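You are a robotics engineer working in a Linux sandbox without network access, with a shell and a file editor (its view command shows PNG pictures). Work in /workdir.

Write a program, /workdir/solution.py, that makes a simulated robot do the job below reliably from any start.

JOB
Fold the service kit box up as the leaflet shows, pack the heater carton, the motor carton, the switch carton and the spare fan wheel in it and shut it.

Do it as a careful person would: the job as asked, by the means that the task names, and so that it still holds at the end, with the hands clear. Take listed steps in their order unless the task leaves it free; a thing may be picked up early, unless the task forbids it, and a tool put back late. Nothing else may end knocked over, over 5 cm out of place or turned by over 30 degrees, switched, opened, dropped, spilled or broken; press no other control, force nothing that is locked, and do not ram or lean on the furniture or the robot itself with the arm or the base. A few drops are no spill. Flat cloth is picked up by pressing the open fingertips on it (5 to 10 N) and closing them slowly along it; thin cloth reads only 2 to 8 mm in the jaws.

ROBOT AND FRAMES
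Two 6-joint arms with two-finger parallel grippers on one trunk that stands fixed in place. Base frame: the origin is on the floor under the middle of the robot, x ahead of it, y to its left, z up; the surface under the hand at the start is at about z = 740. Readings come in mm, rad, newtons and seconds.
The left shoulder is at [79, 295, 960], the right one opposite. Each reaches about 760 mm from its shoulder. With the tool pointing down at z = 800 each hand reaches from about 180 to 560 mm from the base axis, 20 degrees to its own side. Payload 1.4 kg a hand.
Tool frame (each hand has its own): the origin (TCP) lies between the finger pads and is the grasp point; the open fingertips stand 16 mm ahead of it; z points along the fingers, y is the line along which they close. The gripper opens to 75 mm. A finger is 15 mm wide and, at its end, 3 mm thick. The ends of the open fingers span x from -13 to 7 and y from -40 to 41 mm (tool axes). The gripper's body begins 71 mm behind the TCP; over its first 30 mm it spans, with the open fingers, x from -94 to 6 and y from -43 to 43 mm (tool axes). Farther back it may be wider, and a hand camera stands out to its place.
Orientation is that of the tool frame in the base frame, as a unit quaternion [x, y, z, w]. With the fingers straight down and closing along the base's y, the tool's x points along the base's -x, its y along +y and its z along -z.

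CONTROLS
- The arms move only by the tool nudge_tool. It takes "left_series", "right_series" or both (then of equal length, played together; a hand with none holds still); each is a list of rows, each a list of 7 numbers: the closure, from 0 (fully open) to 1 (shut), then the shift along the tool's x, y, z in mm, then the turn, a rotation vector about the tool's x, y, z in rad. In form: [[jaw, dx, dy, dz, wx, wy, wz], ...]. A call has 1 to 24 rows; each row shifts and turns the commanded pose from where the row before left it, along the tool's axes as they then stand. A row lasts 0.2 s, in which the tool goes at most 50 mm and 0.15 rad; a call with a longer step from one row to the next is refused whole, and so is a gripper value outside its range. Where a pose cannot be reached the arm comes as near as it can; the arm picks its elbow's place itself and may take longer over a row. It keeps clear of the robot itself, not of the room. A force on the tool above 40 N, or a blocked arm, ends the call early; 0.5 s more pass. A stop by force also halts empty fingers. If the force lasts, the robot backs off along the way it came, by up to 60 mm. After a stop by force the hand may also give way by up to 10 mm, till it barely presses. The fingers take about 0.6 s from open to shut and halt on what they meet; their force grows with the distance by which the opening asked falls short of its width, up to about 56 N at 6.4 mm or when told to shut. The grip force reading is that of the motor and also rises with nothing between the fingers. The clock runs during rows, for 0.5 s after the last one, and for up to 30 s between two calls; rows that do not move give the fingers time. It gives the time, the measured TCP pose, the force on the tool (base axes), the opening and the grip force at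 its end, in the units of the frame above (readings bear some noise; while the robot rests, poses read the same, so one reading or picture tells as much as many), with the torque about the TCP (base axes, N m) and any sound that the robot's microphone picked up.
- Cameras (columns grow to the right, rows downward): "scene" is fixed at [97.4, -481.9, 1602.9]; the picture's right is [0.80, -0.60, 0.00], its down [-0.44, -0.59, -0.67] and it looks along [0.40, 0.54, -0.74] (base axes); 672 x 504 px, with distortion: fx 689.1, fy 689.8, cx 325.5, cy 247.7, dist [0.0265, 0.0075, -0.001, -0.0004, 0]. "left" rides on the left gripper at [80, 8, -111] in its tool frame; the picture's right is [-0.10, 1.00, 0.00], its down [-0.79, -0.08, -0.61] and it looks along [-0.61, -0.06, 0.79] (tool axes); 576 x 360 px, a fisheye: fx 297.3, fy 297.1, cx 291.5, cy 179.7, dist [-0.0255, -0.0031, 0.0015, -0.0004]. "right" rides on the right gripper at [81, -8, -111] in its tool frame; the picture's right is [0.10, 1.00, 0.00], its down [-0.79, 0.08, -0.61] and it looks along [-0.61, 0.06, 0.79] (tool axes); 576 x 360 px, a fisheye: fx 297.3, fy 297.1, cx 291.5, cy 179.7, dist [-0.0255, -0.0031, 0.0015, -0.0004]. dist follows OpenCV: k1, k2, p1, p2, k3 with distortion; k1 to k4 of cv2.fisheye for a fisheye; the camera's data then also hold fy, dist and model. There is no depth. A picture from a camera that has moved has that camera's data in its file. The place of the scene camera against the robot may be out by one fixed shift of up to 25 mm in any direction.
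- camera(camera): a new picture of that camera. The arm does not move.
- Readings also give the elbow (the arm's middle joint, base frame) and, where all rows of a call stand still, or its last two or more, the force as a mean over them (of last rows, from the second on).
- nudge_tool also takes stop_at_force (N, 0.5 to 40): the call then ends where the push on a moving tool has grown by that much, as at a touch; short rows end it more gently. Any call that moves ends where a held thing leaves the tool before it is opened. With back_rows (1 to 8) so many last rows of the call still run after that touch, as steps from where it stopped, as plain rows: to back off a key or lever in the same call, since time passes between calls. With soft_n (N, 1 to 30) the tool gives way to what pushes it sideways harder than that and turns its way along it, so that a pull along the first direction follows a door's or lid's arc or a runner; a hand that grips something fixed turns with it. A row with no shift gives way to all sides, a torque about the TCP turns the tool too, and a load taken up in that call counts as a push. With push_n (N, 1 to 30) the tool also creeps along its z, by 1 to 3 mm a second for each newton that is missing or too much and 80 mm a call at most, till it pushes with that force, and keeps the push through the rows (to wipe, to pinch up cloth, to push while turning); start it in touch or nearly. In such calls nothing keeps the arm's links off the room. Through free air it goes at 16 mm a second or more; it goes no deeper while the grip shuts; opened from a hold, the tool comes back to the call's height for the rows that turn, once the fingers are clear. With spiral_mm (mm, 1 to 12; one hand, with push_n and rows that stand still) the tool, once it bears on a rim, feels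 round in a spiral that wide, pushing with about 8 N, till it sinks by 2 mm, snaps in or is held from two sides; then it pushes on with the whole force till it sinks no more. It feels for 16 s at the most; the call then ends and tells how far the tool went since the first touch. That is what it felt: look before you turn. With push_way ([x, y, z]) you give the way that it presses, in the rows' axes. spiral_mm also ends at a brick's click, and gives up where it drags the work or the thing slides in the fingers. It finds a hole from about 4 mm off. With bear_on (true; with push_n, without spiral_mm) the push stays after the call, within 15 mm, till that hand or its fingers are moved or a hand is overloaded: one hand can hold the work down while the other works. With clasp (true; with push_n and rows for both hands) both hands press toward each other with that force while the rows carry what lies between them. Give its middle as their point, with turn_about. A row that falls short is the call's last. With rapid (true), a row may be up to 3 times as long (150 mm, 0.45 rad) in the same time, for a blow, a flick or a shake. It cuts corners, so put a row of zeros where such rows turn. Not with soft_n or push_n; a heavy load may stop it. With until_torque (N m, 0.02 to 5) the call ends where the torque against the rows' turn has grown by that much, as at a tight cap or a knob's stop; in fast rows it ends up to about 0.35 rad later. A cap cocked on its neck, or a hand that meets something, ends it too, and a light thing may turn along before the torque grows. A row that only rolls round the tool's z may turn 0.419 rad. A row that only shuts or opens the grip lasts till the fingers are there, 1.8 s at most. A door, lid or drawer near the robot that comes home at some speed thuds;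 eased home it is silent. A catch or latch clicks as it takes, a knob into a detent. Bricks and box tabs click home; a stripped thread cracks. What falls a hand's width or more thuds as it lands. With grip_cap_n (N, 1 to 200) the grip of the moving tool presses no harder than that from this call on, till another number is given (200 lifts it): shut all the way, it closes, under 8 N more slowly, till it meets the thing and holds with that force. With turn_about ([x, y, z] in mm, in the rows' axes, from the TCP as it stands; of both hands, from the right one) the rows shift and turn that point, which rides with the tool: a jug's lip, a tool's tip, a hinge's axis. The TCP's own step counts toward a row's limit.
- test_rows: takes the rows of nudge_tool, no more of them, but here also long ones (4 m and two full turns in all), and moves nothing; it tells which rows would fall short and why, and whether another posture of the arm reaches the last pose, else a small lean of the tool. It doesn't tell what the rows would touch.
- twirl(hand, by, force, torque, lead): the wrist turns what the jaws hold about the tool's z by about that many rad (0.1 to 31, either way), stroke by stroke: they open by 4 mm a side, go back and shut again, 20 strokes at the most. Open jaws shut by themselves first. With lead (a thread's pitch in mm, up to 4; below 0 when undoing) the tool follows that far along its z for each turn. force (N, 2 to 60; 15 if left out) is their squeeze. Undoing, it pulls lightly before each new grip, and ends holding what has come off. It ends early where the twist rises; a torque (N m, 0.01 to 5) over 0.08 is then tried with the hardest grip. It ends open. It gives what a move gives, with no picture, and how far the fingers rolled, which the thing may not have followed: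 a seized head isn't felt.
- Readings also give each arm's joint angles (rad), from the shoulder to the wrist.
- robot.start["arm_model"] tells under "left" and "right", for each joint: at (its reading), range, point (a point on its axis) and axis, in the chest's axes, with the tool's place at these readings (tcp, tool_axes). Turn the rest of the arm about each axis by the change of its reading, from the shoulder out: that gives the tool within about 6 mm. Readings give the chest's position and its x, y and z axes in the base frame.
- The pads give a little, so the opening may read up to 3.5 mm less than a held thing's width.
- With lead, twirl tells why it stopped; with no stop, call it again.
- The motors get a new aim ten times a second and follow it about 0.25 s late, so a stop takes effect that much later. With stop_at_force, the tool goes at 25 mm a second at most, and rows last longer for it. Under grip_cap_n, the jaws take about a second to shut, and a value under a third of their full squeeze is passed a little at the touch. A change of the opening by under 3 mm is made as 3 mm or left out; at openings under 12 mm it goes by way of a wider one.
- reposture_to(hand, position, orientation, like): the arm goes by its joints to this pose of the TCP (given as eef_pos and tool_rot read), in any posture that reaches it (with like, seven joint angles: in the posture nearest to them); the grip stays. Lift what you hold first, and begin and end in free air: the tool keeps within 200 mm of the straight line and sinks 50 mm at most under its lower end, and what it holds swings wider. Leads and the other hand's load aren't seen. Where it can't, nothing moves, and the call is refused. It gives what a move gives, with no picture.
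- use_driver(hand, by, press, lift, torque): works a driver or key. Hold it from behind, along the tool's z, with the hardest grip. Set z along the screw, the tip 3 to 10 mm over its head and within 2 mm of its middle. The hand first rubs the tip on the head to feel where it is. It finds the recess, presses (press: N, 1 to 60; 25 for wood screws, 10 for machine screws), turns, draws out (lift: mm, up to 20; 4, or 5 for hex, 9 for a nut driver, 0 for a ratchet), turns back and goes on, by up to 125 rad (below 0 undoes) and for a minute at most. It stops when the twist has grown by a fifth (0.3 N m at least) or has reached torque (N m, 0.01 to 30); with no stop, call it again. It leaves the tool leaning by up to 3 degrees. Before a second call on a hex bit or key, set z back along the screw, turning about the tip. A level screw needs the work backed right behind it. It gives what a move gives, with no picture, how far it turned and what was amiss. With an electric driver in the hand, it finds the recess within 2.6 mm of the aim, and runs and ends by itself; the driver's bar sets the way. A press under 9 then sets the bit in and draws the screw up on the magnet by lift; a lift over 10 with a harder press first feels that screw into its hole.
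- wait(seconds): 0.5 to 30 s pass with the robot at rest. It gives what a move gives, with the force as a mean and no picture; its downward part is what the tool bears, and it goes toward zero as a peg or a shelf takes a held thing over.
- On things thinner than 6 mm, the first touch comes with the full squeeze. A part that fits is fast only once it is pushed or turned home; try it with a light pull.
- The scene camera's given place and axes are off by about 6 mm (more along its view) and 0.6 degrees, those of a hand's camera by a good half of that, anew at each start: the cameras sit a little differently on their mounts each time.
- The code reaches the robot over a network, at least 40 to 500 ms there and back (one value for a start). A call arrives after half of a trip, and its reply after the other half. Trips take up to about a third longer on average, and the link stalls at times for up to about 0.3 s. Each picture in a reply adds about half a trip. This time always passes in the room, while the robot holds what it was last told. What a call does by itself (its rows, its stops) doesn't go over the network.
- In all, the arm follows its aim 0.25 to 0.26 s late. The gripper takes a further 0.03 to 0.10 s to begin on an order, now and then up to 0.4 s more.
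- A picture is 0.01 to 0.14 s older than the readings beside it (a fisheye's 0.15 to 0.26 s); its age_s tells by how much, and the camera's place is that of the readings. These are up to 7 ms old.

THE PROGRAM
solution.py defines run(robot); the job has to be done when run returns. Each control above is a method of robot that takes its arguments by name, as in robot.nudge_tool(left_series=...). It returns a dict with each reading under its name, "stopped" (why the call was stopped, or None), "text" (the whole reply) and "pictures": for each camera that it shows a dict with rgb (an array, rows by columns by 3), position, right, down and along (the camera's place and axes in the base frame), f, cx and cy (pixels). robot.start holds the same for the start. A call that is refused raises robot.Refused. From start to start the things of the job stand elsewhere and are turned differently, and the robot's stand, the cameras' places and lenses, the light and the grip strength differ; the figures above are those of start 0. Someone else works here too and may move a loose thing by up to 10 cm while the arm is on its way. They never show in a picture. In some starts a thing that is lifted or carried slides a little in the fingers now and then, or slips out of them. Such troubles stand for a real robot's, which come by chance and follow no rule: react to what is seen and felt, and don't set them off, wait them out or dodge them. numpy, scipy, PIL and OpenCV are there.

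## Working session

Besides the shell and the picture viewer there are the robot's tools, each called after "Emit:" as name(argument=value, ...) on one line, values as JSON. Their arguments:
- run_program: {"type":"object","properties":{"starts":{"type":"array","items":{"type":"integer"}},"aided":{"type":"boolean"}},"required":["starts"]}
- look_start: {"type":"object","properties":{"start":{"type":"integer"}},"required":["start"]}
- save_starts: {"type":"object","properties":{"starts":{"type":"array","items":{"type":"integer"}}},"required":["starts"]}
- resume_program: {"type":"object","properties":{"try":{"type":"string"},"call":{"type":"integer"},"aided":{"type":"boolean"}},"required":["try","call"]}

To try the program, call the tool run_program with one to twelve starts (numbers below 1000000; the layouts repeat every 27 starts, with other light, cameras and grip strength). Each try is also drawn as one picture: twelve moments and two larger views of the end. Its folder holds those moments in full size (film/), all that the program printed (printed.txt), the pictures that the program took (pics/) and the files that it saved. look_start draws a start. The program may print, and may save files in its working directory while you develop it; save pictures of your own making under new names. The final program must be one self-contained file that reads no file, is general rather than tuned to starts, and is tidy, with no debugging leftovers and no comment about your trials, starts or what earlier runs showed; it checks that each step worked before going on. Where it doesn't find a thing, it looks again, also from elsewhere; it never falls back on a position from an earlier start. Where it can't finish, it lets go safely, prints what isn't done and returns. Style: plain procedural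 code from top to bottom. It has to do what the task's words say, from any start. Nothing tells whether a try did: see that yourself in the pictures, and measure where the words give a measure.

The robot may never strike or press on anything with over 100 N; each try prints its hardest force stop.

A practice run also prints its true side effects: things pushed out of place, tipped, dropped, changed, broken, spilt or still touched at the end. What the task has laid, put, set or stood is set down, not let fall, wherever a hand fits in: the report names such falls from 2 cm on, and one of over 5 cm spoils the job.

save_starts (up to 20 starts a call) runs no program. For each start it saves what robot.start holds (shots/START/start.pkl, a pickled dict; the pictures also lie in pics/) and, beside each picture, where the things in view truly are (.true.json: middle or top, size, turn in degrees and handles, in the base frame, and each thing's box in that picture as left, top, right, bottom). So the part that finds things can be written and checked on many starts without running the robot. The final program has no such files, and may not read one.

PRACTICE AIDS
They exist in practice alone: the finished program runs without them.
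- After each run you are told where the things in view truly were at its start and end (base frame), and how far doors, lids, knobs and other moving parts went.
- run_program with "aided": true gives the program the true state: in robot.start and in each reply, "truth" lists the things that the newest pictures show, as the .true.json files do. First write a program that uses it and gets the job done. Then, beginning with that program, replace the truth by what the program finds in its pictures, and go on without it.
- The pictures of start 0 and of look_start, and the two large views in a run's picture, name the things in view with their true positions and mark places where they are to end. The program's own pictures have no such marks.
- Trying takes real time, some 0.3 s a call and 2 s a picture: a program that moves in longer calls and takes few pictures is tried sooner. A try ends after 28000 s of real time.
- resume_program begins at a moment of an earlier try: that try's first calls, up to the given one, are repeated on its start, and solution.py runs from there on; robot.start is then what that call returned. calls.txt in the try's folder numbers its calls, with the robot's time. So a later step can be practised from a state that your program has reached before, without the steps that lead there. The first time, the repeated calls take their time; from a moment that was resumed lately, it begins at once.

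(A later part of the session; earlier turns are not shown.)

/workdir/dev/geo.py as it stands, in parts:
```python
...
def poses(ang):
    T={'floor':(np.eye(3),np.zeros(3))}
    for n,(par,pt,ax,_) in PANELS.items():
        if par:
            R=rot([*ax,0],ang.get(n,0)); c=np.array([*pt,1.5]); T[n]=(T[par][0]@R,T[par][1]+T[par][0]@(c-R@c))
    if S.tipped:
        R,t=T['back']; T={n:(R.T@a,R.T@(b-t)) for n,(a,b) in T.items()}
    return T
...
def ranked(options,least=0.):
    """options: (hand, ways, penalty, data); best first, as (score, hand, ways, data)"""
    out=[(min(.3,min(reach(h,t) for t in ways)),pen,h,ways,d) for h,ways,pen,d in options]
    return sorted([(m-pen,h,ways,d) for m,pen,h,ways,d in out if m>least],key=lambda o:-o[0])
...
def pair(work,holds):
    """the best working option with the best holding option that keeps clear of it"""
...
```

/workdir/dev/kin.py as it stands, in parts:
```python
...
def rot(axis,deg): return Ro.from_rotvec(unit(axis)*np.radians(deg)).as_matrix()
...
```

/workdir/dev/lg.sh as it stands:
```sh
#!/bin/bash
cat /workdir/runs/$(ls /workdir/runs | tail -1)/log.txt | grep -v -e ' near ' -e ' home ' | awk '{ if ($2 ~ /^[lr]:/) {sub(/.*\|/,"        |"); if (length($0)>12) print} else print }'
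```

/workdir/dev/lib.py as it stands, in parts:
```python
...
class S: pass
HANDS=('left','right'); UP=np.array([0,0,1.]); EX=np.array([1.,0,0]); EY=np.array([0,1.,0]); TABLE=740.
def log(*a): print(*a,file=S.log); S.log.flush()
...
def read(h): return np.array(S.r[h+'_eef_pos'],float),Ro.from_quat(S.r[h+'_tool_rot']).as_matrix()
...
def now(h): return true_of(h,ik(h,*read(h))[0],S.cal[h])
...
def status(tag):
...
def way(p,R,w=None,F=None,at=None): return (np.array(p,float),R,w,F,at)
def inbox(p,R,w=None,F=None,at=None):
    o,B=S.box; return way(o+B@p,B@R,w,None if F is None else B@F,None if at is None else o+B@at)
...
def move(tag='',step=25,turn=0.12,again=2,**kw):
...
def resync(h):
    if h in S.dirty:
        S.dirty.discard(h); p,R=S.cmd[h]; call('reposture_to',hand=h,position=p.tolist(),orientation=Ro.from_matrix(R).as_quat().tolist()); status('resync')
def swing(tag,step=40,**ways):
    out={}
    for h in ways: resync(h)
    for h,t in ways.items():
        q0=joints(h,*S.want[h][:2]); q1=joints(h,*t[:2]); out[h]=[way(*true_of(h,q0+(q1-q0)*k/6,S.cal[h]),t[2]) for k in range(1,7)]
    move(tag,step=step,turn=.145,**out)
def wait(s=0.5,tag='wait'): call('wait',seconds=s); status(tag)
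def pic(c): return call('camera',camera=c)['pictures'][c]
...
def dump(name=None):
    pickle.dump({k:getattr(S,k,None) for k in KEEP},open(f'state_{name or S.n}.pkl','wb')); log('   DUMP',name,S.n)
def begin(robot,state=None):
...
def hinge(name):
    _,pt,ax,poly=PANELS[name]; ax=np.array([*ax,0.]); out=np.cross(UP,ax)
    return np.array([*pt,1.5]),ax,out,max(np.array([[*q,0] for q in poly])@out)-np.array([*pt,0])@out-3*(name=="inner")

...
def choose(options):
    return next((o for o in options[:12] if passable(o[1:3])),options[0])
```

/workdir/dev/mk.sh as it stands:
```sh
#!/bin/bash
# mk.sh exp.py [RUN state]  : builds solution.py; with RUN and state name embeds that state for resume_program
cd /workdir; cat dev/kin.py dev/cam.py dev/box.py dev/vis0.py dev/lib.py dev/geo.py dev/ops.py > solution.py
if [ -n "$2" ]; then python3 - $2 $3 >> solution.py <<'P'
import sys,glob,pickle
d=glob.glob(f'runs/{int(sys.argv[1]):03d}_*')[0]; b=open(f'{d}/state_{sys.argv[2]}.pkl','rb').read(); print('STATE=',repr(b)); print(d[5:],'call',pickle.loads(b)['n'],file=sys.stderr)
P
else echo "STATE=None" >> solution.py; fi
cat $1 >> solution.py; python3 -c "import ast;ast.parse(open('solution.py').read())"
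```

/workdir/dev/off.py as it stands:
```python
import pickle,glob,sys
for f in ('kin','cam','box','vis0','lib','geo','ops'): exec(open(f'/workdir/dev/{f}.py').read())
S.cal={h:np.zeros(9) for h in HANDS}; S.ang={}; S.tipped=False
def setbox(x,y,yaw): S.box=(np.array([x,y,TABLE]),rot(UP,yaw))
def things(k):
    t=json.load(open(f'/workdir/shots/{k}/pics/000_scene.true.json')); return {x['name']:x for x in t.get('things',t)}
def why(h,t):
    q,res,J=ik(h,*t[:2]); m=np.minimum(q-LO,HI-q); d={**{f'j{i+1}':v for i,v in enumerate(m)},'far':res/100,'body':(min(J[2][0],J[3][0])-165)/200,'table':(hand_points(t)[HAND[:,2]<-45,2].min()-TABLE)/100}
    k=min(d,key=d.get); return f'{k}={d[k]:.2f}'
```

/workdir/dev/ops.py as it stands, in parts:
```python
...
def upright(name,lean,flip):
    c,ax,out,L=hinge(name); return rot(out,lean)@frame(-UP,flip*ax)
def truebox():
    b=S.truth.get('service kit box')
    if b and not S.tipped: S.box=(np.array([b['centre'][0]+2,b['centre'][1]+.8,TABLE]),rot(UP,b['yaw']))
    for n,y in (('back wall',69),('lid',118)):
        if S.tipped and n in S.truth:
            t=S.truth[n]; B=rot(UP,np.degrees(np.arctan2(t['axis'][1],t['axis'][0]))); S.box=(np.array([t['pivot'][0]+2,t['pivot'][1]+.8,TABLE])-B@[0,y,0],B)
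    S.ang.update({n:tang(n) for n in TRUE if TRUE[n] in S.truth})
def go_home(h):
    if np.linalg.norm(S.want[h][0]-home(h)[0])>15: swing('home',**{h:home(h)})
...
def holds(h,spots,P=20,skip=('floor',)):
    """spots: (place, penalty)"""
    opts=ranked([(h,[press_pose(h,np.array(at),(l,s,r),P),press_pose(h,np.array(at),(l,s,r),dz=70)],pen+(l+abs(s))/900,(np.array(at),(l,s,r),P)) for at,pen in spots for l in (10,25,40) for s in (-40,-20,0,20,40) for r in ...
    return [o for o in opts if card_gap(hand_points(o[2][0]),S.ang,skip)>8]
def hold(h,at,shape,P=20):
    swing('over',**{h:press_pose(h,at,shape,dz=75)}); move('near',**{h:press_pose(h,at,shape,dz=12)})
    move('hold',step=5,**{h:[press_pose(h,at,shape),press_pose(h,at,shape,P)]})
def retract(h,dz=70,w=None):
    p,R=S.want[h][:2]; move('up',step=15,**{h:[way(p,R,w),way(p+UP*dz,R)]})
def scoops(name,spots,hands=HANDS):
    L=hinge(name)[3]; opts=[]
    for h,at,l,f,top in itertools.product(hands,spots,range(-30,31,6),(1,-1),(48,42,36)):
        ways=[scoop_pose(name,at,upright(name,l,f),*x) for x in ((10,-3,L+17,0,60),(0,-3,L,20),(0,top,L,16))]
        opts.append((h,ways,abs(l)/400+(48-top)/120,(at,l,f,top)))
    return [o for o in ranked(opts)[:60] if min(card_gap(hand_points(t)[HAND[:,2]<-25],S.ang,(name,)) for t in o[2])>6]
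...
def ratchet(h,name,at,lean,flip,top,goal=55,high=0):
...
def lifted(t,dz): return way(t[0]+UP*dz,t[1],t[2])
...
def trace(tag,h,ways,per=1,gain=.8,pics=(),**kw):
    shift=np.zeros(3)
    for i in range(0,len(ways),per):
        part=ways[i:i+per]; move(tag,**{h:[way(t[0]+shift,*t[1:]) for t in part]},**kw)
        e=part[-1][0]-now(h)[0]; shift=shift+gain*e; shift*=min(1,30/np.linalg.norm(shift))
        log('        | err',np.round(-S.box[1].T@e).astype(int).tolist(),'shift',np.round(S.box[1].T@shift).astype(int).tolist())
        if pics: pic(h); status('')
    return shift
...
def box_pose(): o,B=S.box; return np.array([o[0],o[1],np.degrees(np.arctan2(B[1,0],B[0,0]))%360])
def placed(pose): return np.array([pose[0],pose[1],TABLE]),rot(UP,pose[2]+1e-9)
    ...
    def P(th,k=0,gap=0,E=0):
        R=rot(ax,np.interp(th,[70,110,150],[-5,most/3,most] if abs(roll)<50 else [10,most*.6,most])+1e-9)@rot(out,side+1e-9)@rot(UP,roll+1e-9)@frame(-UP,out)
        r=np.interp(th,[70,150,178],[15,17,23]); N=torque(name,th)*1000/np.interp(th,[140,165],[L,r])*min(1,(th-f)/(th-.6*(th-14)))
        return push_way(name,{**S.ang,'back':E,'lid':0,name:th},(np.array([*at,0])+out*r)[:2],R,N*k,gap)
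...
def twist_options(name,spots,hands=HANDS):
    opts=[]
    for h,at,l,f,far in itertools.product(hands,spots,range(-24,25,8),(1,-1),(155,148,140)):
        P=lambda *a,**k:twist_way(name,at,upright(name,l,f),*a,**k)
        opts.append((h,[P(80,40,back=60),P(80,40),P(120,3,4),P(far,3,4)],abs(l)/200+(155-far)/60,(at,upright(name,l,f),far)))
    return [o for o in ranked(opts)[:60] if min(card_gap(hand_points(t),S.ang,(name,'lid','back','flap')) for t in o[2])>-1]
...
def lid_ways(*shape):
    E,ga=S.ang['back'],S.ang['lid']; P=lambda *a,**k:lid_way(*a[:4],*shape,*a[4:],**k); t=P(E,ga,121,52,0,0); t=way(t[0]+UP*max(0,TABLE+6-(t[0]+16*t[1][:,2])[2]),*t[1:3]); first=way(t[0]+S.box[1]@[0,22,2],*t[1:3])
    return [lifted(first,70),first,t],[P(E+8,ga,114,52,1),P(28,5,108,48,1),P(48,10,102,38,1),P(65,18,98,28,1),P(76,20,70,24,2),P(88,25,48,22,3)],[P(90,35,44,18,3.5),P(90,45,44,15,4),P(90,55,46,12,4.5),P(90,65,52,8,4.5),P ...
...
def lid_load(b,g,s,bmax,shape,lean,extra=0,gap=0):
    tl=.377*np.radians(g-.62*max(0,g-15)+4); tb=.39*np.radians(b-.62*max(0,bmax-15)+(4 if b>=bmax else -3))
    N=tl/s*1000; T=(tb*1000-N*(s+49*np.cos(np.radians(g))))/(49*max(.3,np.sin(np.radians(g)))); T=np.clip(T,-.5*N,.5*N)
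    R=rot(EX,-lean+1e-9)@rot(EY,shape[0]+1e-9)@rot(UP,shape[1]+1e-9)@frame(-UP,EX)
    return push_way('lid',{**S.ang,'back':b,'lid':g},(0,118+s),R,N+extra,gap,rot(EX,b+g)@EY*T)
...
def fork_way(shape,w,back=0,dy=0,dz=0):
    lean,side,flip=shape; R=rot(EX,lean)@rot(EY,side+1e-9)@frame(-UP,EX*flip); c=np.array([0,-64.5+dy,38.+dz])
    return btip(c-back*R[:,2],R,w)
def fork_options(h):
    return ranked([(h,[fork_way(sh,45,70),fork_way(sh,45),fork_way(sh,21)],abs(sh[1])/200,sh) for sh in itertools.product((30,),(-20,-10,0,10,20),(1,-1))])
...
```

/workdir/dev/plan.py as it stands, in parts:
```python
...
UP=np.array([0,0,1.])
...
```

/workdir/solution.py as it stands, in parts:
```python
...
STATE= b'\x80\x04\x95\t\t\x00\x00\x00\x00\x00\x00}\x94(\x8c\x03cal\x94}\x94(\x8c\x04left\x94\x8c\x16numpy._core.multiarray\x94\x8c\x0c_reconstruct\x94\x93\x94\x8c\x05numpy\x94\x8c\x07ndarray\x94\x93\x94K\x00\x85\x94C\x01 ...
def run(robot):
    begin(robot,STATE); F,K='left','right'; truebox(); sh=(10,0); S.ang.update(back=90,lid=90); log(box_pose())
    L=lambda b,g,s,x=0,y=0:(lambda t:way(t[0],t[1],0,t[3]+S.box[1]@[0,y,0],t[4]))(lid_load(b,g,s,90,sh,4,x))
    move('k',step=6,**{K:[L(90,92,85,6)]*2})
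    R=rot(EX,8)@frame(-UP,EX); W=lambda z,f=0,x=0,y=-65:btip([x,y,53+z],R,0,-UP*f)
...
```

```bash
cd /workdir && dev/lg.sh | grep -v -e ' over ' -e ' up ' -e ' down ' -e ' hold ' -e '| err' -e resync | cut -c1-170
```

```text
[361.   48.8 181. ]
#586 k l:[-2,-92,95] e[3,0,-4] F[0,1,0] o24 g0 r:[-7,-10,49] e[-7,5,-1] F[-2,0,9] o0 g46 | 359 48 741 y-179 t0 
      >> left hand out of reach, approached as far as the arm can: row 3 (row 3: the arm would meet the other arm; short by 6.0 mm and 0.07 rad)
      >> left hand out of reach, approached as far as the arm can: row 1 (row 1: the arm would meet the other arm; short by 6.0 mm and 0.035 rad)
      >> left hand out of reach, approached as far as the arm can: row 1 (row 1: the arm would meet the other arm; short by 9.0 mm and 0.017 rad)
      >> left hand out of reach, approached as far as the arm can: row 1 (row 1: the arm would meet the other arm; short by 9.0 mm and 0.017 rad)
#591 rim l:[-2,-83,98] e[-4,-38,42] F[0,-1,2] o0 g41 r:[-7,-10,49] e[-7,5,-1] F[-2,0,9] o0 g46 |  
      >> left hand out of reach, approached as far as the arm can: row 1 (row 1: the arm would meet the other arm; short by 3.0 mm and 0.017 rad)
      >> left hand out of reach, approached as far as the arm can: row 1 (row 1: the arm would meet the other arm; short by 3.0 mm and 0.017 rad)
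#593 rim l:[-2,-83,98] e[-4,-38,44] F[1,0,0] o0 g42 r:[-7,-10,49] e[-7,5,-1] F[-3,-1,8] o0 g46 |  
      >> left hand out of reach, approached as far as the arm can: row 1 (row 1: the arm would meet the other arm; short by 4.0 mm and 0.017 rad)
      >> left hand out of reach, approached as far as the arm can: row 1 (row 1: the arm would meet the other arm; short by 4.0 mm and 0.017 rad)
#595 rim l:[-2,-83,98] e[-4,-38,44] F[0,-1,0] o0 g42 r:[-7,-10,49] e[-7,5,-1] F[-2,-1,9] o0 g46 |  
      >> left hand out of reach, approached as far as the arm can: row 1 (row 1: the arm would meet the other arm; short by 4.0 mm and 0.017 rad)
      >> left hand out of reach, approached as far as the arm can: row 1 (row 1: the arm would meet the other arm; short by 4.0 mm and 0.017 rad)
#597 rim l:[-2,-83,98] e[-4,-38,44] F[1,0,0] o0 g42 r:[-7,-10,49] e[-7,5,-1] F[-3,0,8] o0 g45 |  
      >> left hand out of reach, approached as far as the arm can: row 1 (row 1: the arm would meet the other arm; short by 4.0 mm and 0.017 rad)
      >> left hand out of reach, approached as far as the arm can: row 1 (row 1: the arm would meet the other arm; short by 4.0 mm and 0.017 rad)
#599 rim l:[-2,-83,98] e[-4,-38,43] F[0,-1,0] o0 g42 r:[-7,-10,49] e[-7,5,-1] F[-2,-1,8] o0 g46 |  
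      >> left hand out of reach, approached as far as the arm can: row 1 (row 1: the arm would meet the other arm; short by 3.0 mm and 0.017 rad)
      >> left hand out of reach, approached as far as the arm can: row 1 (row 1: the arm would meet the other arm; short by 3.0 mm and 0.017 rad)
#601 rim l:[-3,-83,96] e[-4,-39,42] F[0,0,0] o0 g42 r:[-7,-10,49] e[-7,5,-1] F[-2,-1,9] o0 g46 |  
      >> left hand out of reach, approached as far as the arm can: row 2 (row 2: the arm would meet the other arm; short by 4.0 mm and 0.017 rad)
      >> left hand out of reach, approached as far as the arm can: row 2 (row 2: the arm would meet the other arm; short by 4.0 mm and 0.017 rad)
#603 rim l:[-3,-83,96] e[-4,-39,42] F[0,-1,0] o0 g42 r:[-7,-10,49] e[-7,5,-1] F[-2,-1,9] o0 g46 |  
      >> left hand out of reach, approached as far as the arm can: row 1 (row 1: the arm would meet the other arm; short by 4.0 mm and 0.017 rad)
      >> left hand out of reach, approached as far as the arm can: row 1 (row 1: the arm would meet the other arm; short by 4.0 mm and 0.017 rad)
#607 k l:[-5,-131,188] e[-2,-51,30] F[0,1,-1] o0 g42 r:[-6,-22,49] e[-5,-5,-1] F[-1,4,10] o0 g46 | 359 58 741 y-178 t0 lf=88
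#609 k l:[-5,-131,188] e[-2,-51,30] F[-1,1,-1] o0 g42 r:[-6,-37,48] e[-5,-19,-2] F[2,8,19] o0 g46 | 359 73 741 y-178 t0 
#612 k l:[-5,-131,188] e[-2,-51,30] F[0,0,0] o0 g41 r:[-6,-33,50] e[-6,-15,-1] F[1,0,2] o0 g46 | 357 71 741 y-178 t0 
#614 k l:[-5,-131,188] e[-2,-51,30] F[0,0,-1] o0 g42 r:[-3,-29,51] e[-2,-12,-2] F[0,0,1] o0 g46 | 354 67 741 y-178 t0 bwl=90
#616 k l:[-5,-131,188] e[-2,-51,30] F[0,1,0] o0 g42 r:[-2,-29,51] e[-2,-12,-3] F[1,0,0] o0 g46 |  
#618 k l:[-6,-131,188] e[-3,-51,30] F[0,0,-1] o0 g42 r:[-2,-29,53] e[-1,-12,-3] F[1,0,0] o0 g47 |  bwl=89
#620 k l:[-6,-131,188] e[-3,-51,30] F[-1,1,-1] o0 g42 r:[-1,-29,54] e[-1,-12,-5] F[0,1,0] o0 g46 |  bwl=88
#622 k l:[-6,-131,188] e[-3,-51,30] F[0,1,-1] o0 g42 r:[-1,-28,55] e[-1,-12,-7] F[-2,-1,0] o0 g46 | 354 67 742 y-178 t0 bwl=87
#624 k l:[-6,-131,188] e[-3,-51,30] F[-1,0,0] o0 g42 r:[2,-19,60] e[2,-4,-8] F[-4,-4,0] o0 g46 | 353 66 741 y-178 t0 l=89 lf=90 rs=90
#626 k l:[-6,-131,188] e[-3,-51,30] F[-1,0,-1] o0 g42 r:[4,-15,67] e[4,-2,-7] F[-1,-1,1] o0 g46 | 352 65 741 y-179 t0 l=83 lf=92 bwl=87 rbe=89
```

```bash
cd /workdir
ls runs/048_start5/*.pkl; tail -14 runs/048_start5/log.txt | cut -c1-150; tail -2 runs/048_start5/calls.txt; grep -n "^def run" -A14 runs/048_start5/solution.py | cut -c1-240; grep -n "^SP" runs/058_start5/solution.py
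```

```text
#313  l:[55,-69,16] e[-3,-4,-1] F[-2,1,27] o13 g1 |  
13.3
#314 w5 l:[56,-69,16] e[-2,-4,-1] F[0,0,28] o9 g42 |  iwl=90 wt=90
#315  l:[56,-69,16] e[-2,-4,-1] F[0,0,28] o9 g42 |  
9.1
#316 w13 l:[55,-69,16] e[-2,-4,-1] F[-1,0,28] o13 g0 |  wt=89
#317  l:[55,-69,16] e[-2,-4,-1] F[-1,0,28] o13 g0 |  
12.9
#318 off l:[56,-67,22] e[-2,-2,0] F[-1,0,-1] o13 g0 |  
#319  l:[56,-67,22] e[-2,-2,0] F[-1,0,-1] o13 g0 |  
#320 open l:[57,-67,22] e[-1,-2,-2] F[0,0,0] o30 g0 |  
#321  l:[57,-67,22] e[-1,-2,-2] F[0,0,0] o30 g0 |  
#322 up l:[57,-68,99] e[-1,-3,-5] F[3,-2,-1] o30 g0 |  
#323  l:[57,-68,99] e[-1,-3,-5] F[3,-2,-1] o30 g0 |  
322 662.4 s nudge_tool
323 662.5 s camera
547:def run(robot):
548-    begin(robot,STATE); h='left'; S.show=(h,); x=58
549-    R0=upright('inner',16,-1); a,b=roll_ways(R0,x)
550-    #log([round(reach(h,t),2) for t in a+b],cKDTree(swept(h,b)).query(swept('right',[S.want['right']]))[0].min())
551-    def go(tag,t,**k): move(tag,step=4,turn=.06,**{h:[t]*5},**k); pic(h); status('')
552-    go('lean',heel(x,1,27,22,13))
553-    go('heel',heel(x,1,27,17,13,14)); go('heel',heel(x,1,27,17,13,25))
554-    for w in (9.5,13,8.5,13,7,13,5,13): go('w%g'%w,heel(x,1,27,17,w,27)); log(opening(h))
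555-    go('off',heel(x,1,27,22,13,0)); go('open',heel(x,1,27,24,30,0)); retract(h,80); pic(h); status('')
658:SP={'wingL':[(-82,196)],'wingR':[(82,196),(82,210)],'flap':[(0,246),(35,246),(-35,246)]}ls: cannot access 'runs/048_start5/*.pkl': No such file or directory
```

```bash
cd /workdir && cat >> dev/ops.py <<'E'
SP={'wingL':[(-82,196),(-82,210)],'wingR':[(82,196),(82,210)],'flap':[(0,246),(35,246),(-35,246)]}
def flap_way(at,R0,b,g,th,w,back=0,F=None):
    Rn,tn=poses({'back':b,'lid':g,'flap':th})['flap']; R=Rn@rot(EX,-90)@R0
    return inbox(tn+Rn@[at[0],246+22,1.5]-(16+back)*R[:,2],R,w,F)
E
cat > dev/e1.py <<'E'
def run(robot):
    begin(robot,STATE); F,K='left','right'; S.n=323; S.tipped=False; S.cmd[F]=read(F); S.want[F]=way(*now(F)); S.jaw[F]=.6; S.dirty={F}
    go_home(F); go_home(K); pic('scene'); truebox(); status('')
    held=False
    for n in ('wingL','wingR','flap'):
        if not held:
            w,k=pair(scoops(n,SP[n],[K]),holds(F,[((x,-35,3),0) for x in (-40,0,40)])); hold(F,*k[3]); held=True
        o=choose(scoops(n,SP[n],[K])); log(n,o[1],o[3]); ratchet(K,n,*o[3],goal=60); pic(K); truebox(); status('')
    dump('three')
    o=choose(twist_options('flap',SP['flap'],[K])); at,R0,far=o[3]; log(o[0],at,far); P=lambda *a,**k:flap_way(at,R0,*a,**k); f=S.ang['flap']+8
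    swing('over',**{K:P(0,0,f,40,60)}); move('down',step=12,**{K:P(0,0,f,40)}); move('grip',grip_cap_n=40,**{K:[P(0,0,f,0)]*5})
    move('twist',step=12,turn=.09,**{K:[P(0,0,x,0,F=-UP*4) for x in (105,130,far,far)]}); pic(K); status('')
    move('back',step=12,turn=.1,**{K:[P(0,0,120,0,F=-UP*2),P(0,0,85,0)]})
    move('lift',step=12,turn=.1,**{K:[P(15,4,80,0),P(30,7,75,0),P(45,10,70,0),P(45,10,70,0)]}); pic(K); status('')
    move('lower',step=12,turn=.1,**{K:[P(30,5,75,0),P(18,3,80,0),P(18,3,80,34),P(18,3,80,34)]}); move('out',step=12,grip_cap_n=200,**{K:P(18,3,80,34,60)}); pic(K); truebox(); status(''); dump('lifted')
E
dev/mk.sh dev/e1.py 45 lean
```

```text
045_start5 call 295
```

Emit:
resume_program(try="048_start5", call=323, aided=true)

```text
start 5: the program crashed; ended at 670 s after 4 calls; force stops 0; side effects: none; picture: runs/066_start5/film.png
truly, at the start (base frame, mm): service kit box middle [423.0, 6.0, 741.0], turned 172.0 degrees; heater carton middle [442.0, 275.0, 753.0], turned 2.0 degrees; service kit box inside top [422.0, 4.0, 743.0], turned 172.0 degrees; motor carton middle [692.0, 149.0, 753.0], turned -20.0 degrees; switch carton middle [465.0, -357.0, 751.0], turned -180.0 degrees; spare fan wheel middle [513.0, -282.0, 748.0], turned -163.0 degrees; service kit box right side middle [312.0, 20.0, 741.0], turned to 0.0 degrees (shut 90.0, open 0.0); service kit box right front ear middle [325.0, 114.0, 741.0], turned to -0.0 degrees (shut 90.0, open 0.0); service kit box right lid wing middle [299.0, -165.0, 741.0], turned to 0.0 degrees (shut 90.0, open 0.0); service kit box right back ear middle [300.0, -72.0, 741.0], turned to 0.0 degrees (shut 90.0, open 0.0); service kit box lid middle [399.0, -175.0,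 741.0], turned to -0.0 degrees (shut 90.0, open 0.0); service kit box back wall middle [410.0, -87.0, 741.0], turned to -0.0 degrees (shut 90.0, open 0.0); service kit box front wall middle [435.0, 99.0, 741.0], turned to -0.0 degrees (shut 90.0, open 0.0); service kit box wall top middle [439.0, 126.0, 741.0], turned to -0.0 degrees (shut 90.0, open 0.0); service kit box lid flap middle [388.0, -258.0, 741.0], turned to 0.0 degrees (shut 90.0, open 0.0); service kit box inner wall middle [442.0, 153.0, 741.0], turned to -0.0 degrees (shut 90.0, open 0.0)
truly, at the end (base frame, mm): service kit box middle [415.0, 8.0, 742.0], turned -168.0 degrees; heater carton middle [446.0, 262.0, 753.0], turned 4.0 degrees; service kit box inside top [415.0, 6.0, 743.0], turned -168.0 degrees; motor carton middle [692.0, 149.0, 753.0], turned -20.0 degrees; switch carton middle [465.0, -357.0, 751.0], turned -180.0 degrees; spare fan wheel middle [514.0, -287.0, 748.0], turned -168.0 degrees; service kit box right lid wing middle [354.0, -194.0, 742.0], turned to 0.2 degrees (shut 90.0, open 0.0); service kit box lid flap middle [469.0, -253.0, 742.0], turned to 0.2 degrees (shut 90.0, open 0.0); service kit box lid middle [452.0, -171.0, 742.0], turned to -0.0 degrees (shut 90.0, open 0.0); service kit box wall top middle [401.0, 72.0, 791.0], turned to 88.9 degrees (shut 90.0, open 0.0); service kit box right back ear middle [371.0, -75.0, 766.0], turned to 78.0 degrees (shut 90.0, open 0.0); service kit box front wall middle [401.0, 75.0, 766.0], turned to 89.4 degrees (shut 90.0, open 0.0); service kit box inner wall middle [402.0, 68.0, 766.0], turned to 90.2 degrees (shut 90.0, open 0.0); service kit box back wall middle [434.0, -84.0, 742.0], turned to 0.0 degrees (shut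 90.0, open 0.0); service kit box left lid wing middle [551.0, -153.0, 742.0], turned to 0.5 degrees (shut 90.0, open 0.0); service kit box right side middle [330.0, -10.0, 766.0], turned to 89.2 degrees (shut 90.0, open 0.0)
truly, parts that move: service kit box right side turns from 90 (shut) to 0 (open) degrees: 0 at the start, 0 to 144.3 on the way, 89.2 at the end; service kit box right front ear turns from 90 (shut) to 0 (open) degrees: -0 at the start, -21.3 to 152.6 on the way, 89.6 at the end; service kit box right lid wing turns from 90 (shut) to 0 (open) degrees: 0 at the start, 0 to 0.2 on the way, 0.2 at the end; service kit box right back ear turns from 90 (shut) to 0 (open) degrees: 0 at the start, -21.3 to 154.8 on the way, 78 at the end; service kit box lid turns from 90 (shut) to 0 (open) degrees: -0 at the start, -0 to 2.6 on the way, -0 at the end; service kit box back wall turns from 90 (shut) to 0 (open) degrees: -0 at the start, -5.6 to 3.8 on the way, 0 at the end; service kit box front wall turns from 90 (shut) to 0 (open) degrees: -0 at the start, -0.2 to 91.9 on the way, 89.4 at the end; service kit box wall top turns from 90 (shut) to 0 (open) degrees: -0 at the start, -0.4 to 90.1 on the way, 88.9 at the end
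Traceback (most recent call last):
  File "solution.py", line 685, in run
    w,k=pair(scoops(n,SP[n],[K]),holds(F,[((x,-35,3),0) for x in (-40,0,40)])); hold(F,*k[3]); held=True
        ~~~~^^^^^^^^^^^^^^^^^^^^^^^^^^^^^^^^^^^^^^^^^^^^^^^^^^^^^^^^^^^^^^^^^^
  File "solution.py", line 383, in pair
    best=next((b for b in both[:10] if passable((b[2][1],b[2][2][::-1]),b[1][1:3])),both[0])
                                                                                    ~~~~^^^
IndexError: list index out of range
```

```bash
cd /workdir && dev/lg.sh | grep -v -e ' over ' -e ' up ' -e ' down ' -e ' hold ' -e '| err' -e resync -e ' close ' -e ' ease ' | cut -c1-150
```

```text
(no output)
```

```bash
cd /workdir && cat >> dev/ops.py <<'E'
def wall_way(pose,name,y,R0,w,back=0,dz=0):
    o,B=placed(pose); c,ax,out,L=hinge(name); T=rot(ax,S.ang[name]-90+1e-9); R=B@R0
    return way(o+B@(c+[0,y,0]+T@UP*(L-20))+UP*dz-(16+back)*R[:,2],R,w)
def shift_box(goal):
    start=box_pose(); goal=np.array(goal,float); goal[2]=start[2]+(goal[2]-start[2]+180)%360-180; opts=[]
    for h,name,y,l,f in itertools.product(HANDS,('sideL','sideR'),(-20,20),(-20,0,20),(1,-1)):
        R0=upright(name,l,f); opts.append((h,[wall_way(start,name,y,R0,30,60),wall_way(start,name,y,R0,30),wall_way(goal,name,y,R0,30),wall_way(goal,name,y,R0,30,60)],abs(l)/300,(name,y,R0)))
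    _,h,W,d=choose(ranked(opts)); S.show=(h,); log('shift',h,d[:2])
    swing('over',**{h:W[0]}); move('down',step=12,**{h:W[1]}); move('grip',grip_cap_n=200,**{h:[way(*W[1][:2],0)]*3})
    move('carry',step=12,turn=.08,**{h:[wall_way(start+(goal-start)*k,*d,0,0,3) for k in np.linspace(0,1,5)]+[way(*W[2][:2],0)]*2})
    move('free',step=12,**{h:[W[2]]*2+[W[3]]}); S.box=placed(goal); return h
E
cat > dev/t7.py <<'E'
exec(open('/workdir/dev/off.py').read())
S.log=sys.stdout
S.ang={'sideR': 88.6, 'sideL': 88.5, 'fearR': 89.6, 'fearL': 89.6, 'bearR': 79.4, 'bearL': 78.2, 'front': 89.7, 'top': 89, 'inner': 90}
best=lambda o:round(o[0][0],2) if o else None
for x,y,yaw in [(x,y,a) for a in (160,170,180) for x in (370,400,430) for y in (20,70)]:
    setbox(x,y,yaw); print(x,y,yaw,[best(scoops(n,SP[n],['right'])) for n in ('wingL','wingR','flap')],best(twist_options('flap',SP['flap'],['right'])))
E
time python3 dev/t7.py
```

```text
370 20 160 [np.float64(0.29), None, np.float64(0.24)] -0.1
370 70 160 [np.float64(0.29), None, np.float64(0.18)] -0.22
400 20 160 [np.float64(0.29), np.float64(0.07), np.float64(0.25)] -0.09
400 70 160 [np.float64(0.29), np.float64(0.06), 0.2] -0.22
430 20 160 [np.float64(0.29), np.float64(0.16), np.float64(0.25)] -0.07
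430 70 160 [np.float64(0.29), np.float64(0.17), 0.18] -0.26
370 20 170 [np.float64(0.29), np.float64(0.02), np.float64(0.29)] 0.01
370 70 170 [np.float64(0.29), np.float64(0.0), np.float64(0.25)] -0.1
400 20 170 [np.float64(0.29), np.float64(0.12), np.float64(0.29)] -0.0
400 70 170 [np.float64(0.29), np.float64(0.12), np.float64(0.24)] -0.07
430 20 170 [np.float64(0.29), 0.2, np.float64(0.28)] -0.02
430 70 170 [np.float64(0.29), np.float64(0.2), 0.23] -0.07
370 20 180 [np.float64(0.29), np.float64(0.11), np.float64(0.29)] 0.05
370 70 180 [np.float64(0.29), np.float64(0.09), np.float64(0.28)] -0.02
400 20 180 [np.float64(0.29), np.float64(0.19), np.float64(0.29)] 0.04
400 70 180 [np.float64(0.29), np.float64(0.16), np.float64(0.28)] -0.02
430 20 180 [np.float64(0.2), np.float64(0.18), np.float64(0.29)] 0.02
430 70 180 [np.float64(0.16), 0.15, np.float64(0.27)] -0.03
real	0m26.849s
user	0m26.924s
sys	0m0.071s
```

```bash
cd /workdir && sed -i "s/    held=False/    held=False; go_home(shift_box((395,55,181))); pic('scene'); truebox(); status(''); dump('seated')/" dev/e1.py && dev/mk.sh dev/e1.py 45 lean
```

```text
045_start5 call 295
```

Emit:
resume_program(try="048_start5", call=323, aided=true)

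```text
start 5: the program ran to its end; ended at 886 s after 115 calls; force stops 0; side effects: svc box is still touched; picture: runs/067_start5/film.png
truly, at the start (base frame, mm): service kit box middle [423.0, 6.0, 741.0], turned 172.0 degrees; heater carton middle [442.0, 275.0, 753.0], turned 2.0 degrees; service kit box inside top [422.0, 4.0, 743.0], turned 172.0 degrees; motor carton middle [692.0, 149.0, 753.0], turned -20.0 degrees; switch carton middle [465.0, -357.0, 751.0], turned -180.0 degrees; spare fan wheel middle [513.0, -282.0, 748.0], turned -163.0 degrees; service kit box right side middle [312.0, 20.0, 741.0], turned to 0.0 degrees (shut 90.0, open 0.0); service kit box right front ear middle [325.0, 114.0, 741.0], turned to -0.0 degrees (shut 90.0, open 0.0); service kit box right lid wing middle [299.0, -165.0, 741.0], turned to 0.0 degrees (shut 90.0, open 0.0); service kit box right back ear middle [300.0, -72.0, 741.0], turned to 0.0 degrees (shut 90.0, open 0.0); service kit box lid middle [399.0, -175.0, 741.0], turned to -0.0 degrees (shut 90.0, open 0.0); service kit box back wall middle [410.0, -87.0, 741.0], turned to -0.0 degrees (shut 90.0, open 0.0); service kit box front wall middle [435.0, 99.0, 741.0], turned to -0.0 degrees (shut 90.0, open 0.0); service kit box wall top middle [439.0, 126.0, 741.0], turned to -0.0 degrees (shut 90.0, open 0.0); service kit box lid flap middle [388.0, -258.0, 741.0], turned to 0.0 degrees (shut 90.0, open 0.0); service kit box inner wall middle [442.0, 153.0, 741.0], turned to -0.0 degrees (shut 90.0, open 0.0)
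truly, at the end (base frame, mm): service kit box middle [393.0, 53.0, 741.0], turned 180.0 degrees; heater carton middle [446.0, 262.0, 753.0], turned 4.0 degrees; service kit box inside top [393.0, 51.0, 743.0], turned 180.0 degrees; motor carton middle [692.0, 149.0, 753.0], turned -20.0 degrees; switch carton middle [465.0, -357.0, 751.0], turned -180.0 degrees; spare fan wheel middle [514.0, -288.0, 748.0], turned -168.0 degrees; service kit box inner wall middle [393.0, 115.0, 767.0], turned to 90.8 degrees (shut 90.0, open 0.0); service kit box front wall middle [393.0, 122.0, 766.0], turned to 89.4 degrees (shut 90.0, open 0.0); service kit box wall top middle [393.0, 119.0, 791.0], turned to 88.3 degrees (shut 90.0, open 0.0); service kit box right side middle [306.0, 53.0, 766.0], turned to 89.0 degrees (shut 90.0, open 0.0); service kit box left side middle [480.0, 53.0, 766.0], turned to 89.0 degrees (shut 90.0, open 0.0); service kit box lid flap middle [393.0, -190.0, 801.0], turned to 65.9 degrees (shut 90.0, open 0.0); service kit box right back ear middle [333.0, -18.0, 766.0], turned to 79.5 degrees (shut 90.0, open 0.0); service kit box left back ear middle [453.0, -18.0, 766.0], turned to 78.3 degrees (shut 90.0, open 0.0); service kit box back wall middle [393.0, -41.0, 743.0], turned to 3.8 degrees (shut 90.0, open 0.0); service kit box right lid wing middle [302.0, -125.0, 779.0], turned to 61.0 degrees (shut 90.0, open 0.0)
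truly, parts that move: service kit box right side turns from 90 (shut) to 0 (open) degrees: 0 at the start, 0 to 89.4 on the way, 89 at the end; service kit box right front ear turns from 90 (shut) to 0 (open) degrees: -0 at the start, -0 to 89.6 on the way, 89.6 at the end; service kit box right lid wing turns from 90 (shut) to 0 (open) degrees: 0 at the start, 0 to 114.8 on the way, 61 at the end; service kit box right back ear turns from 90 (shut) to 0 (open) degrees: 0 at the start, 0 to 79.5 on the way, 79.5 at the end; service kit box lid turns from 90 (shut) to 0 (open) degrees: -0 at the start, -0 to 36.8 on the way, 12.8 at the end; service kit box back wall turns from 90 (shut) to 0 (open) degrees: -0 at the start, -0.1 to 3.8 on the way, 3.8 at the end; service kit box front wall turns from 90 (shut) to 0 (open) degrees: -0 at the start, -0 to 89.4 on the way, 89.4 at the end; service kit box wall top turns from 90 (shut) to 0 (open) degrees: -0 at the start, -0 to 88.9 on the way, 88.3 at the end
```

```bash
cd /workdir && dev/lg.sh | grep -v -e ' over ' -e ' up ' -e ' down ' -e ' hold ' -e '| err' -e resync -e ' close ' -e ' ease ' | cut -c1-150
```

```text
shift left ('sideR', -20)
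#331 grip l:[88,-18,32] e[1,2,2] F[0,-1,0] o2 g60 | 414 7 742 y-168 t0 
#332 carry l:[93,-85,31] e[0,2,1] F[0,2,2] o2 g60 | 393 55 742 y-179 t0 
#333 free l:[95,-88,88] e[1,0,-2] F[-2,4,-2] o30 g0 |  
   DUMP seated 335
   pair 0.4 0.27 right 0.27 (array([  0, -35,   3]), (10, 20, 55), 20) 90.0
wingL right ((-82, 210), 0, 1, 48)
  stroke 0 48
#345 tilt r:[-101,208,22] e[-6,-2,4] F[0,-2,0] o32 g0 | 394 55 742 y-179 t0 llw=20 STOP stopped in row 20 (right hand): the held thing left the tool; 
#346 tilt+ r:[-92,207,12] e[3,-3,-6] F[1,1,13] o34 g0 | 394 55 741 y-179 t0 
  stroke 20 48
#352 tilt r:[-91,208,13] e[5,-2,-6] F[2,1,15] o33 g10 |  llw=74
  stroke 37 48
#359 tilt r:[-82,209,0] e[4,-1,-8] F[1,-1,15] o3 g13 |  llw=133
wingR right ((82, 210), 0, -1, 36)
  stroke 0 36
#370 tilt r:[101,209,15] e[3,-1,1] F[3,0,16] o36 g16 | 394 54 741 y-179 t0 rlw=39
  stroke 13 36
#376 tilt r:[101,208,15] e[1,-2,-1] F[2,2,17] o37 g10 | 394 54 741 y-180 t0 rlw=52
  stroke 24 36
#382 tilt r:[97,209,14] e[0,-1,0] F[0,0,17] o34 g14 | 393 54 741 y-180 t0 rlw=64
  stroke 31 36
#388 tilt r:[84,209,5] e[-10,-1,-7] F[5,4,15] o5 g20 |  rlw=115
flap right ((35, 246), 0, 1, 48)
  stroke 0 48
#398 tilt r:[33,260,19] e[-2,1,1] F[0,-2,16] o36 g12 |  lf=50
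  stroke 20 48
#404 tilt r:[34,258,17] e[-1,-2,-1] F[4,1,16] o34 g10 |  lf=73
  stroke 36 48
#410 tilt r:[33,245,5] e[-2,-4,-1] F[8,4,17] o4 g18 |  lf=128
   DUMP three 415
     no: right hand would fall short: row 6 (row 6: the arm would meet the other arm; short by 12.0 mm and 0.192 rad; no clear posture reaches the las
     no: right hand would fall short: row 6 (row 6: the arm would meet the other arm; short by 17.0 mm and 0.297 rad; no clear posture reaches the las
     no: right hand would fall short: row 6 (row 6: the arm would meet the other arm; short by 21.0 mm and 0.367 rad; no clear posture reaches the las
     no: right hand would fall short: row 6 (row 6: the arm would meet the other arm; short by 11.0 mm and 0.209 rad; no clear posture reaches the las
     no: right hand would fall short: row 6 (row 6: the arm would meet the other arm; short by 10.0 mm and 0.175 rad; no clear posture reaches the las
     no: right hand would fall short: row 6 (row 6: the arm would meet the other arm; short by 14.0 mm and 0.227 rad; no clear posture reaches the las
     no: right hand would fall short: row 6 (row 6: the arm would meet the other arm; short by 4.0 mm and 0.07 rad; no clear posture reaches the last 
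     no: right hand would fall short: row 6 (row 6: the arm would meet the other arm; short by 26.0 mm and 0.471 rad; no clear posture reaches the las
     no: right hand would fall short: row 6 (row 6: the arm would meet the other arm; short by 5.0 mm and 0.087 rad; no clear posture reaches the last
     no: right hand would fall short: row 6 (row 6: the arm would meet the other arm; short by 19.0 mm and 0.332 rad; no clear posture reaches the las
     no: right hand would fall short: row 6 (row 6: the arm would meet the other arm; short by 14.0 mm and 0.244 rad; no clear posture reaches the las
     no: right hand would fall short: row 6 (row 6: the arm would meet the other arm; short by 6.0 mm and 0.122 rad; no clear posture reaches the last
0.008774653603945304 (35, 246) 140
#430 grip r:[35,251,24] e[0,0,1] F[1,1,0] o2 g36 |  lf=76
#431 twist r:[35,231,22] e[0,5,9] F[1,1,5] o2 g36 |  lf=126
      >> right hand out of reach, approached as far as the arm can: row 12 (row 12: the arm would meet the other arm; short by 5.0 mm and 0.087 rad)
      >> right hand out of reach, approached as far as the arm can: row 12 (row 12: the arm would meet the other arm; short by 5.0 mm and 0.087 rad)
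#433 back r:[35,251,24] e[0,5,1] F[-4,-1,-1] o2 g36 |  lf=77
   MARGIN lift right -0.07 [-0.75  0.81  1.08  1.61 -0.56 -0.78]
#434 lift r:[32,176,158] e[-3,14,0] F[2,1,-4] o2 g36 | 393 53 744 y180 t2 lf=55 l=37 lbe=79
#436 lower r:[36,243,85] e[1,14,1] F[-1,-1,0] o34 g0 | 393 53 741 y180 t0 wt=88 lf=66 l=13 lbe=78
#437 out r:[43,242,143] e[0,25,1] F[-1,1,-2] o34 g0 |  bwl=4
   DUMP lifted 438
```

```bash
cd /workdir
cat > dev/e1.py <<'E'
def run(robot):
    begin(robot,STATE); F,K='left','right'; S.dirty=set(); retract(F,90); go_home(F); resync(K)
    o=choose(twist_options('flap',SP['flap'],[K])); at,R0,far=o[3]; far=152; log(o[0],at,far); P=lambda *a,**k:flap_way(at,R0,*a,**k); f=S.ang['flap']+8; S.show=(K,)
    swing('over',**{K:P(4,13,f,40,60)}); move('down',step=12,**{K:P(4,13,f,40)}); move('grip',grip_cap_n=40,**{K:[P(4,13,f,0)]*5})
    move('twist',step=12,turn=.09,**{K:[P(0,0,x,0,F=-UP*4) for x in (105,130,far,far)]}); pic(K); status('')
    move('back',step=12,turn=.1,**{K:[P(0,0,120,0,F=-UP*2),P(4,6,85,0),P(4,6,85,34),P(4,6,85,34)]}); move('out',step=12,grip_cap_n=200,**{K:P(4,6,85,34,60)}); pic(K); pic('scene'); truebox(); status(''); dump('twisted')
    k=choose([k for k in holds(F,[((0,-40,3),0)]) if k[3][1][0]>=25 and (S.box[1].T@k[2][0][1])[1,2]>.4]); hold(F,*k[3]); S.show=(K,)
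    sh=(10,0); a,b,c=lid_ways(*sh)
    swing('over',**{K:a[0]}); move('down',step=8,**{K:a[1]}); move('under',step=5,**{K:a[2]}); pic(K); status('')
    W=[lid_load(*x[:3],0,sh,x[3]) for x in ((14,8,114,52),(30,12,110,48),(48,15,106,40),(65,20,100,34),(78,22,95,30))]
    for t in (W[:3],W[3:]): move('raise',step=10,**{K:t}); pic(K); status('')
    first=way(*lid_load(38,11,108,0,sh,42,0,25)[:3]); move('back',step=12,**{K:[way(*t[:3]) for t in W[-2:1:-1]]+[first]})
    retract(F,90); pic('scene'); truebox(); status('')
    k=choose(fork_options(F)); fs=k[3]; S.show=(F,); swing('over',**{F:k[2][0]}); move('fork',step=10,**{F:k[2][1]}); trace('fork',F,[k[2][2]]*2,step=8); pic(F); status(''); pic('scene'); truebox(); log(fs); dump('fork'); S.show=(K,)
    W=[lid_load(*x[:3],90,sh,*x[3:]) for x in ((52,13,108,38),(65,22,106,28),(78,34,104,20),(88,48,102,14,2),(88,60,100,10,4),(86,70,100,8,5),(86,78,100,6,5),(86,82,100,4,5),(88,88,100,4,4),(90,91,100,4,6))]
    for i,t in enumerate(W):
        move('shut',step=8,**{K:[t]*2}); pic('scene'); status('')
        if 4<=i<=7:
            p,R,w=S.want[F][:3]; move('wiggle',step=12,**{F:[way(p+S.box[1][:,0]*d,R,w) for d in (12,-12,12,-12,0)]}); pic('scene'); status('')
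        if i==7: dump('in'); S.show=HANDS; move('out',step=8,**{F:[fork_way(fs,24,22),fork_way(fs,24,70)]}); S.show=(K,)
    move('press',step=6,**{K:[lid_load(90,91,100,90,sh,4,12)]*4}); pic('scene'); status(''); dump('shut'); S.show=HANDS
    retract(K,30); wait(2); pic('scene'); status('')
E
dev/mk.sh dev/e1.py 67 lifted
```

```text
067_start5 call 438
```

Emit:
resume_program(try="067_start5", call=438, aided=true)

```text
start 5: the program crashed; ended at 908 s after 12 calls; force stops 0; side effects: none; picture: runs/068_start5/film.png
truly, at the start (base frame, mm): service kit box middle [423.0, 6.0, 741.0], turned 172.0 degrees; heater carton middle [442.0, 275.0, 753.0], turned 2.0 degrees; service kit box inside top [422.0, 4.0, 743.0], turned 172.0 degrees; motor carton middle [692.0, 149.0, 753.0], turned -20.0 degrees; switch carton middle [465.0, -357.0, 751.0], turned -180.0 degrees; spare fan wheel middle [513.0, -282.0, 748.0], turned -163.0 degrees; service kit box right side middle [312.0, 20.0, 741.0], turned to 0.0 degrees (shut 90.0, open 0.0); service kit box right front ear middle [325.0, 114.0, 741.0], turned to -0.0 degrees (shut 90.0, open 0.0); service kit box right lid wing middle [299.0, -165.0, 741.0], turned to 0.0 degrees (shut 90.0, open 0.0); service kit box right back ear middle [300.0, -72.0, 741.0], turned to 0.0 degrees (shut 90.0, open 0.0); service kit box lid middle [399.0, -175.0, 741.0], turned to -0.0 degrees (shut 90.0, open 0.0); service kit box back wall middle [410.0, -87.0, 741.0], turned to -0.0 degrees (shut 90.0, open 0.0); service kit box front wall middle [435.0, 99.0, 741.0], turned to -0.0 degrees (shut 90.0, open 0.0); service kit box wall top middle [439.0, 126.0, 741.0], turned to -0.0 degrees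 (shut 90.0, open 0.0); service kit box lid flap middle [388.0, -258.0, 741.0], turned to 0.0 degrees (shut 90.0, open 0.0); service kit box inner wall middle [442.0, 153.0, 741.0], turned to -0.0 degrees (shut 90.0, open 0.0)
truly, at the end (base frame, mm): service kit box middle [393.0, 49.0, 741.0], turned -180.0 degrees; heater carton middle [446.0, 262.0, 753.0], turned 4.0 degrees; service kit box inside top [393.0, 48.0, 743.0], turned -180.0 degrees; motor carton middle [692.0, 149.0, 753.0], turned -20.0 degrees; switch carton middle [465.0, -357.0, 751.0], turned -180.0 degrees; spare fan wheel middle [514.0, -288.0, 748.0], turned -168.0 degrees; service kit box lid flap middle [393.0, -192.0, 795.0], turned to 78.2 degrees (shut 90.0, open 0.0); service kit box right lid wing middle [302.0, -130.0, 776.0], turned to 61.0 degrees (shut 90.0, open 0.0); service kit box lid middle [393.0, -131.0, 760.0], turned to 10.0 degrees (shut 90.0, open 0.0); service kit box left lid wing middle [481.0, -130.0, 778.0], turned to 72.2 degrees (shut 90.0, open 0.0); service kit box back wall middle [393.0, -44.0, 743.0], turned to 3.7 degrees (shut 90.0, open 0.0); service kit box right back ear middle [333.0, -21.0, 766.0], turned to 79.2 degrees (shut 90.0, open 0.0); service kit box left back ear middle [453.0, -22.0, 766.0], turned to 78.0 degrees (shut 90.0, open 0.0); service kit box right side middle [306.0, 49.0, 766.0], turned to 89.0 degrees (shut 90.0, open 0.0); service kit box wall top middle [393.0, 116.0, 791.0], turned to 88.3 degrees (shut 90.0, open 0.0); service kit box front wall middle [393.0, 119.0, 766.0], turned to 89.4 degrees (shut 90.0, open 0.0)
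truly, parts that move: service kit box right side turns from 90 (shut) to 0 (open) degrees: 0 at the start, 0 to 89.4 on the way, 89 at the end; service kit box right front ear turns from 90 (shut) to 0 (open) degrees: -0 at the start, -0 to -0 on the way, -0 at the end; service kit box right lid wing turns from 90 (shut) to 0 (open) degrees: 0 at the start, 0 to 114.8 on the way, 61 at the end; service kit box right back ear turns from 90 (shut) to 0 (open) degrees: 0 at the start, 0 to 79.5 on the way, 79.2 at the end; service kit box lid turns from 90 (shut) to 0 (open) degrees: -0 at the start, -0 to 36.8 on the way, 10 at the end; service kit box back wall turns from 90 (shut) to 0 (open) degrees: -0 at the start, -0.1 to 19.7 on the way, 3.7 at the end; service kit box front wall turns from 90 (shut) to 0 (open) degrees: -0 at the start, -0 to 89.4 on the way, 89.4 at the end; service kit box wall top turns from 90 (shut) to 0 (open) degrees: -0 at the start, -0 to 88.9 on the way, 88.3 at the end
Traceback (most recent call last):
  File "solution.py", line 696, in run
    k=choose([k for k in holds(F,[((0,-40,3),0)]) if k[3][1][0]>=25 and (S.box[1].T@k[2][0][1])[1,2]>.4]); hold(F,*k[3]); S.show=(K,)
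  File "solution.py", line 326, in choose
    return next((o for o in options[:12] if passable(o[1:3])),options[0])
                                                              ~~~~~~~^^^
IndexError: list index out of range
```

```bash
cd /workdir && dev/lg.sh | grep -v -e ' over ' -e ' up ' -e ' down ' -e ' hold ' -e '| err' -e resync -e ' close ' -e ' ease ' | cut -c1-150
```

```text
0.008774653603945304 (35, 246) 152
#444 grip r:[35,251,67] e[0,13,2] F[-1,-1,0] o2 g37 | 393 47 742 y-180 t0 lf=68 l=12
   MARGIN twist right 0.01 [-0.75  1.33  1.06  1.52 -0.83 -1.02]
#445 twist r:[36,227,21] e[1,1,11] F[0,0,7] o2 g37 | 392 48 761 y180 t11 lf=144 l=8
#447 back r:[36,251,49] e[1,11,0] F[-2,-1,-1] o34 g0 | 393 49 741 y-180 t0 lf=78 l=10
#448 out r:[44,254,107] e[1,19,-1] F[1,1,-2] o34 g0 |  
   DUMP twisted 450
```

```bash
cd /workdir && python3 - <<'E'
L=open('dev/e1.py').read().split('\n')
L=[L[0],"    begin(robot,STATE); F,K='left','right'"]+L[6:]
s='\n'.join(L).replace("holds(F,[((0,-40,3),0)]) if k[3][1][0]>=25 and (S.box[1].T@k[2][0][1])[1,2]>.4]","holds(F,[((0,-25,3),0),((0,-10,3),.05)]) if (S.box[1].T@k[2][0][1])[1,2]>.35 and abs((S.box[1].T@k[2][0][1])[0,2])<.25]")
open('dev/e1.py','w').write(s)
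E
dev/mk.sh dev/e1.py 68 twisted
```

```text
068_start5 call 450
```

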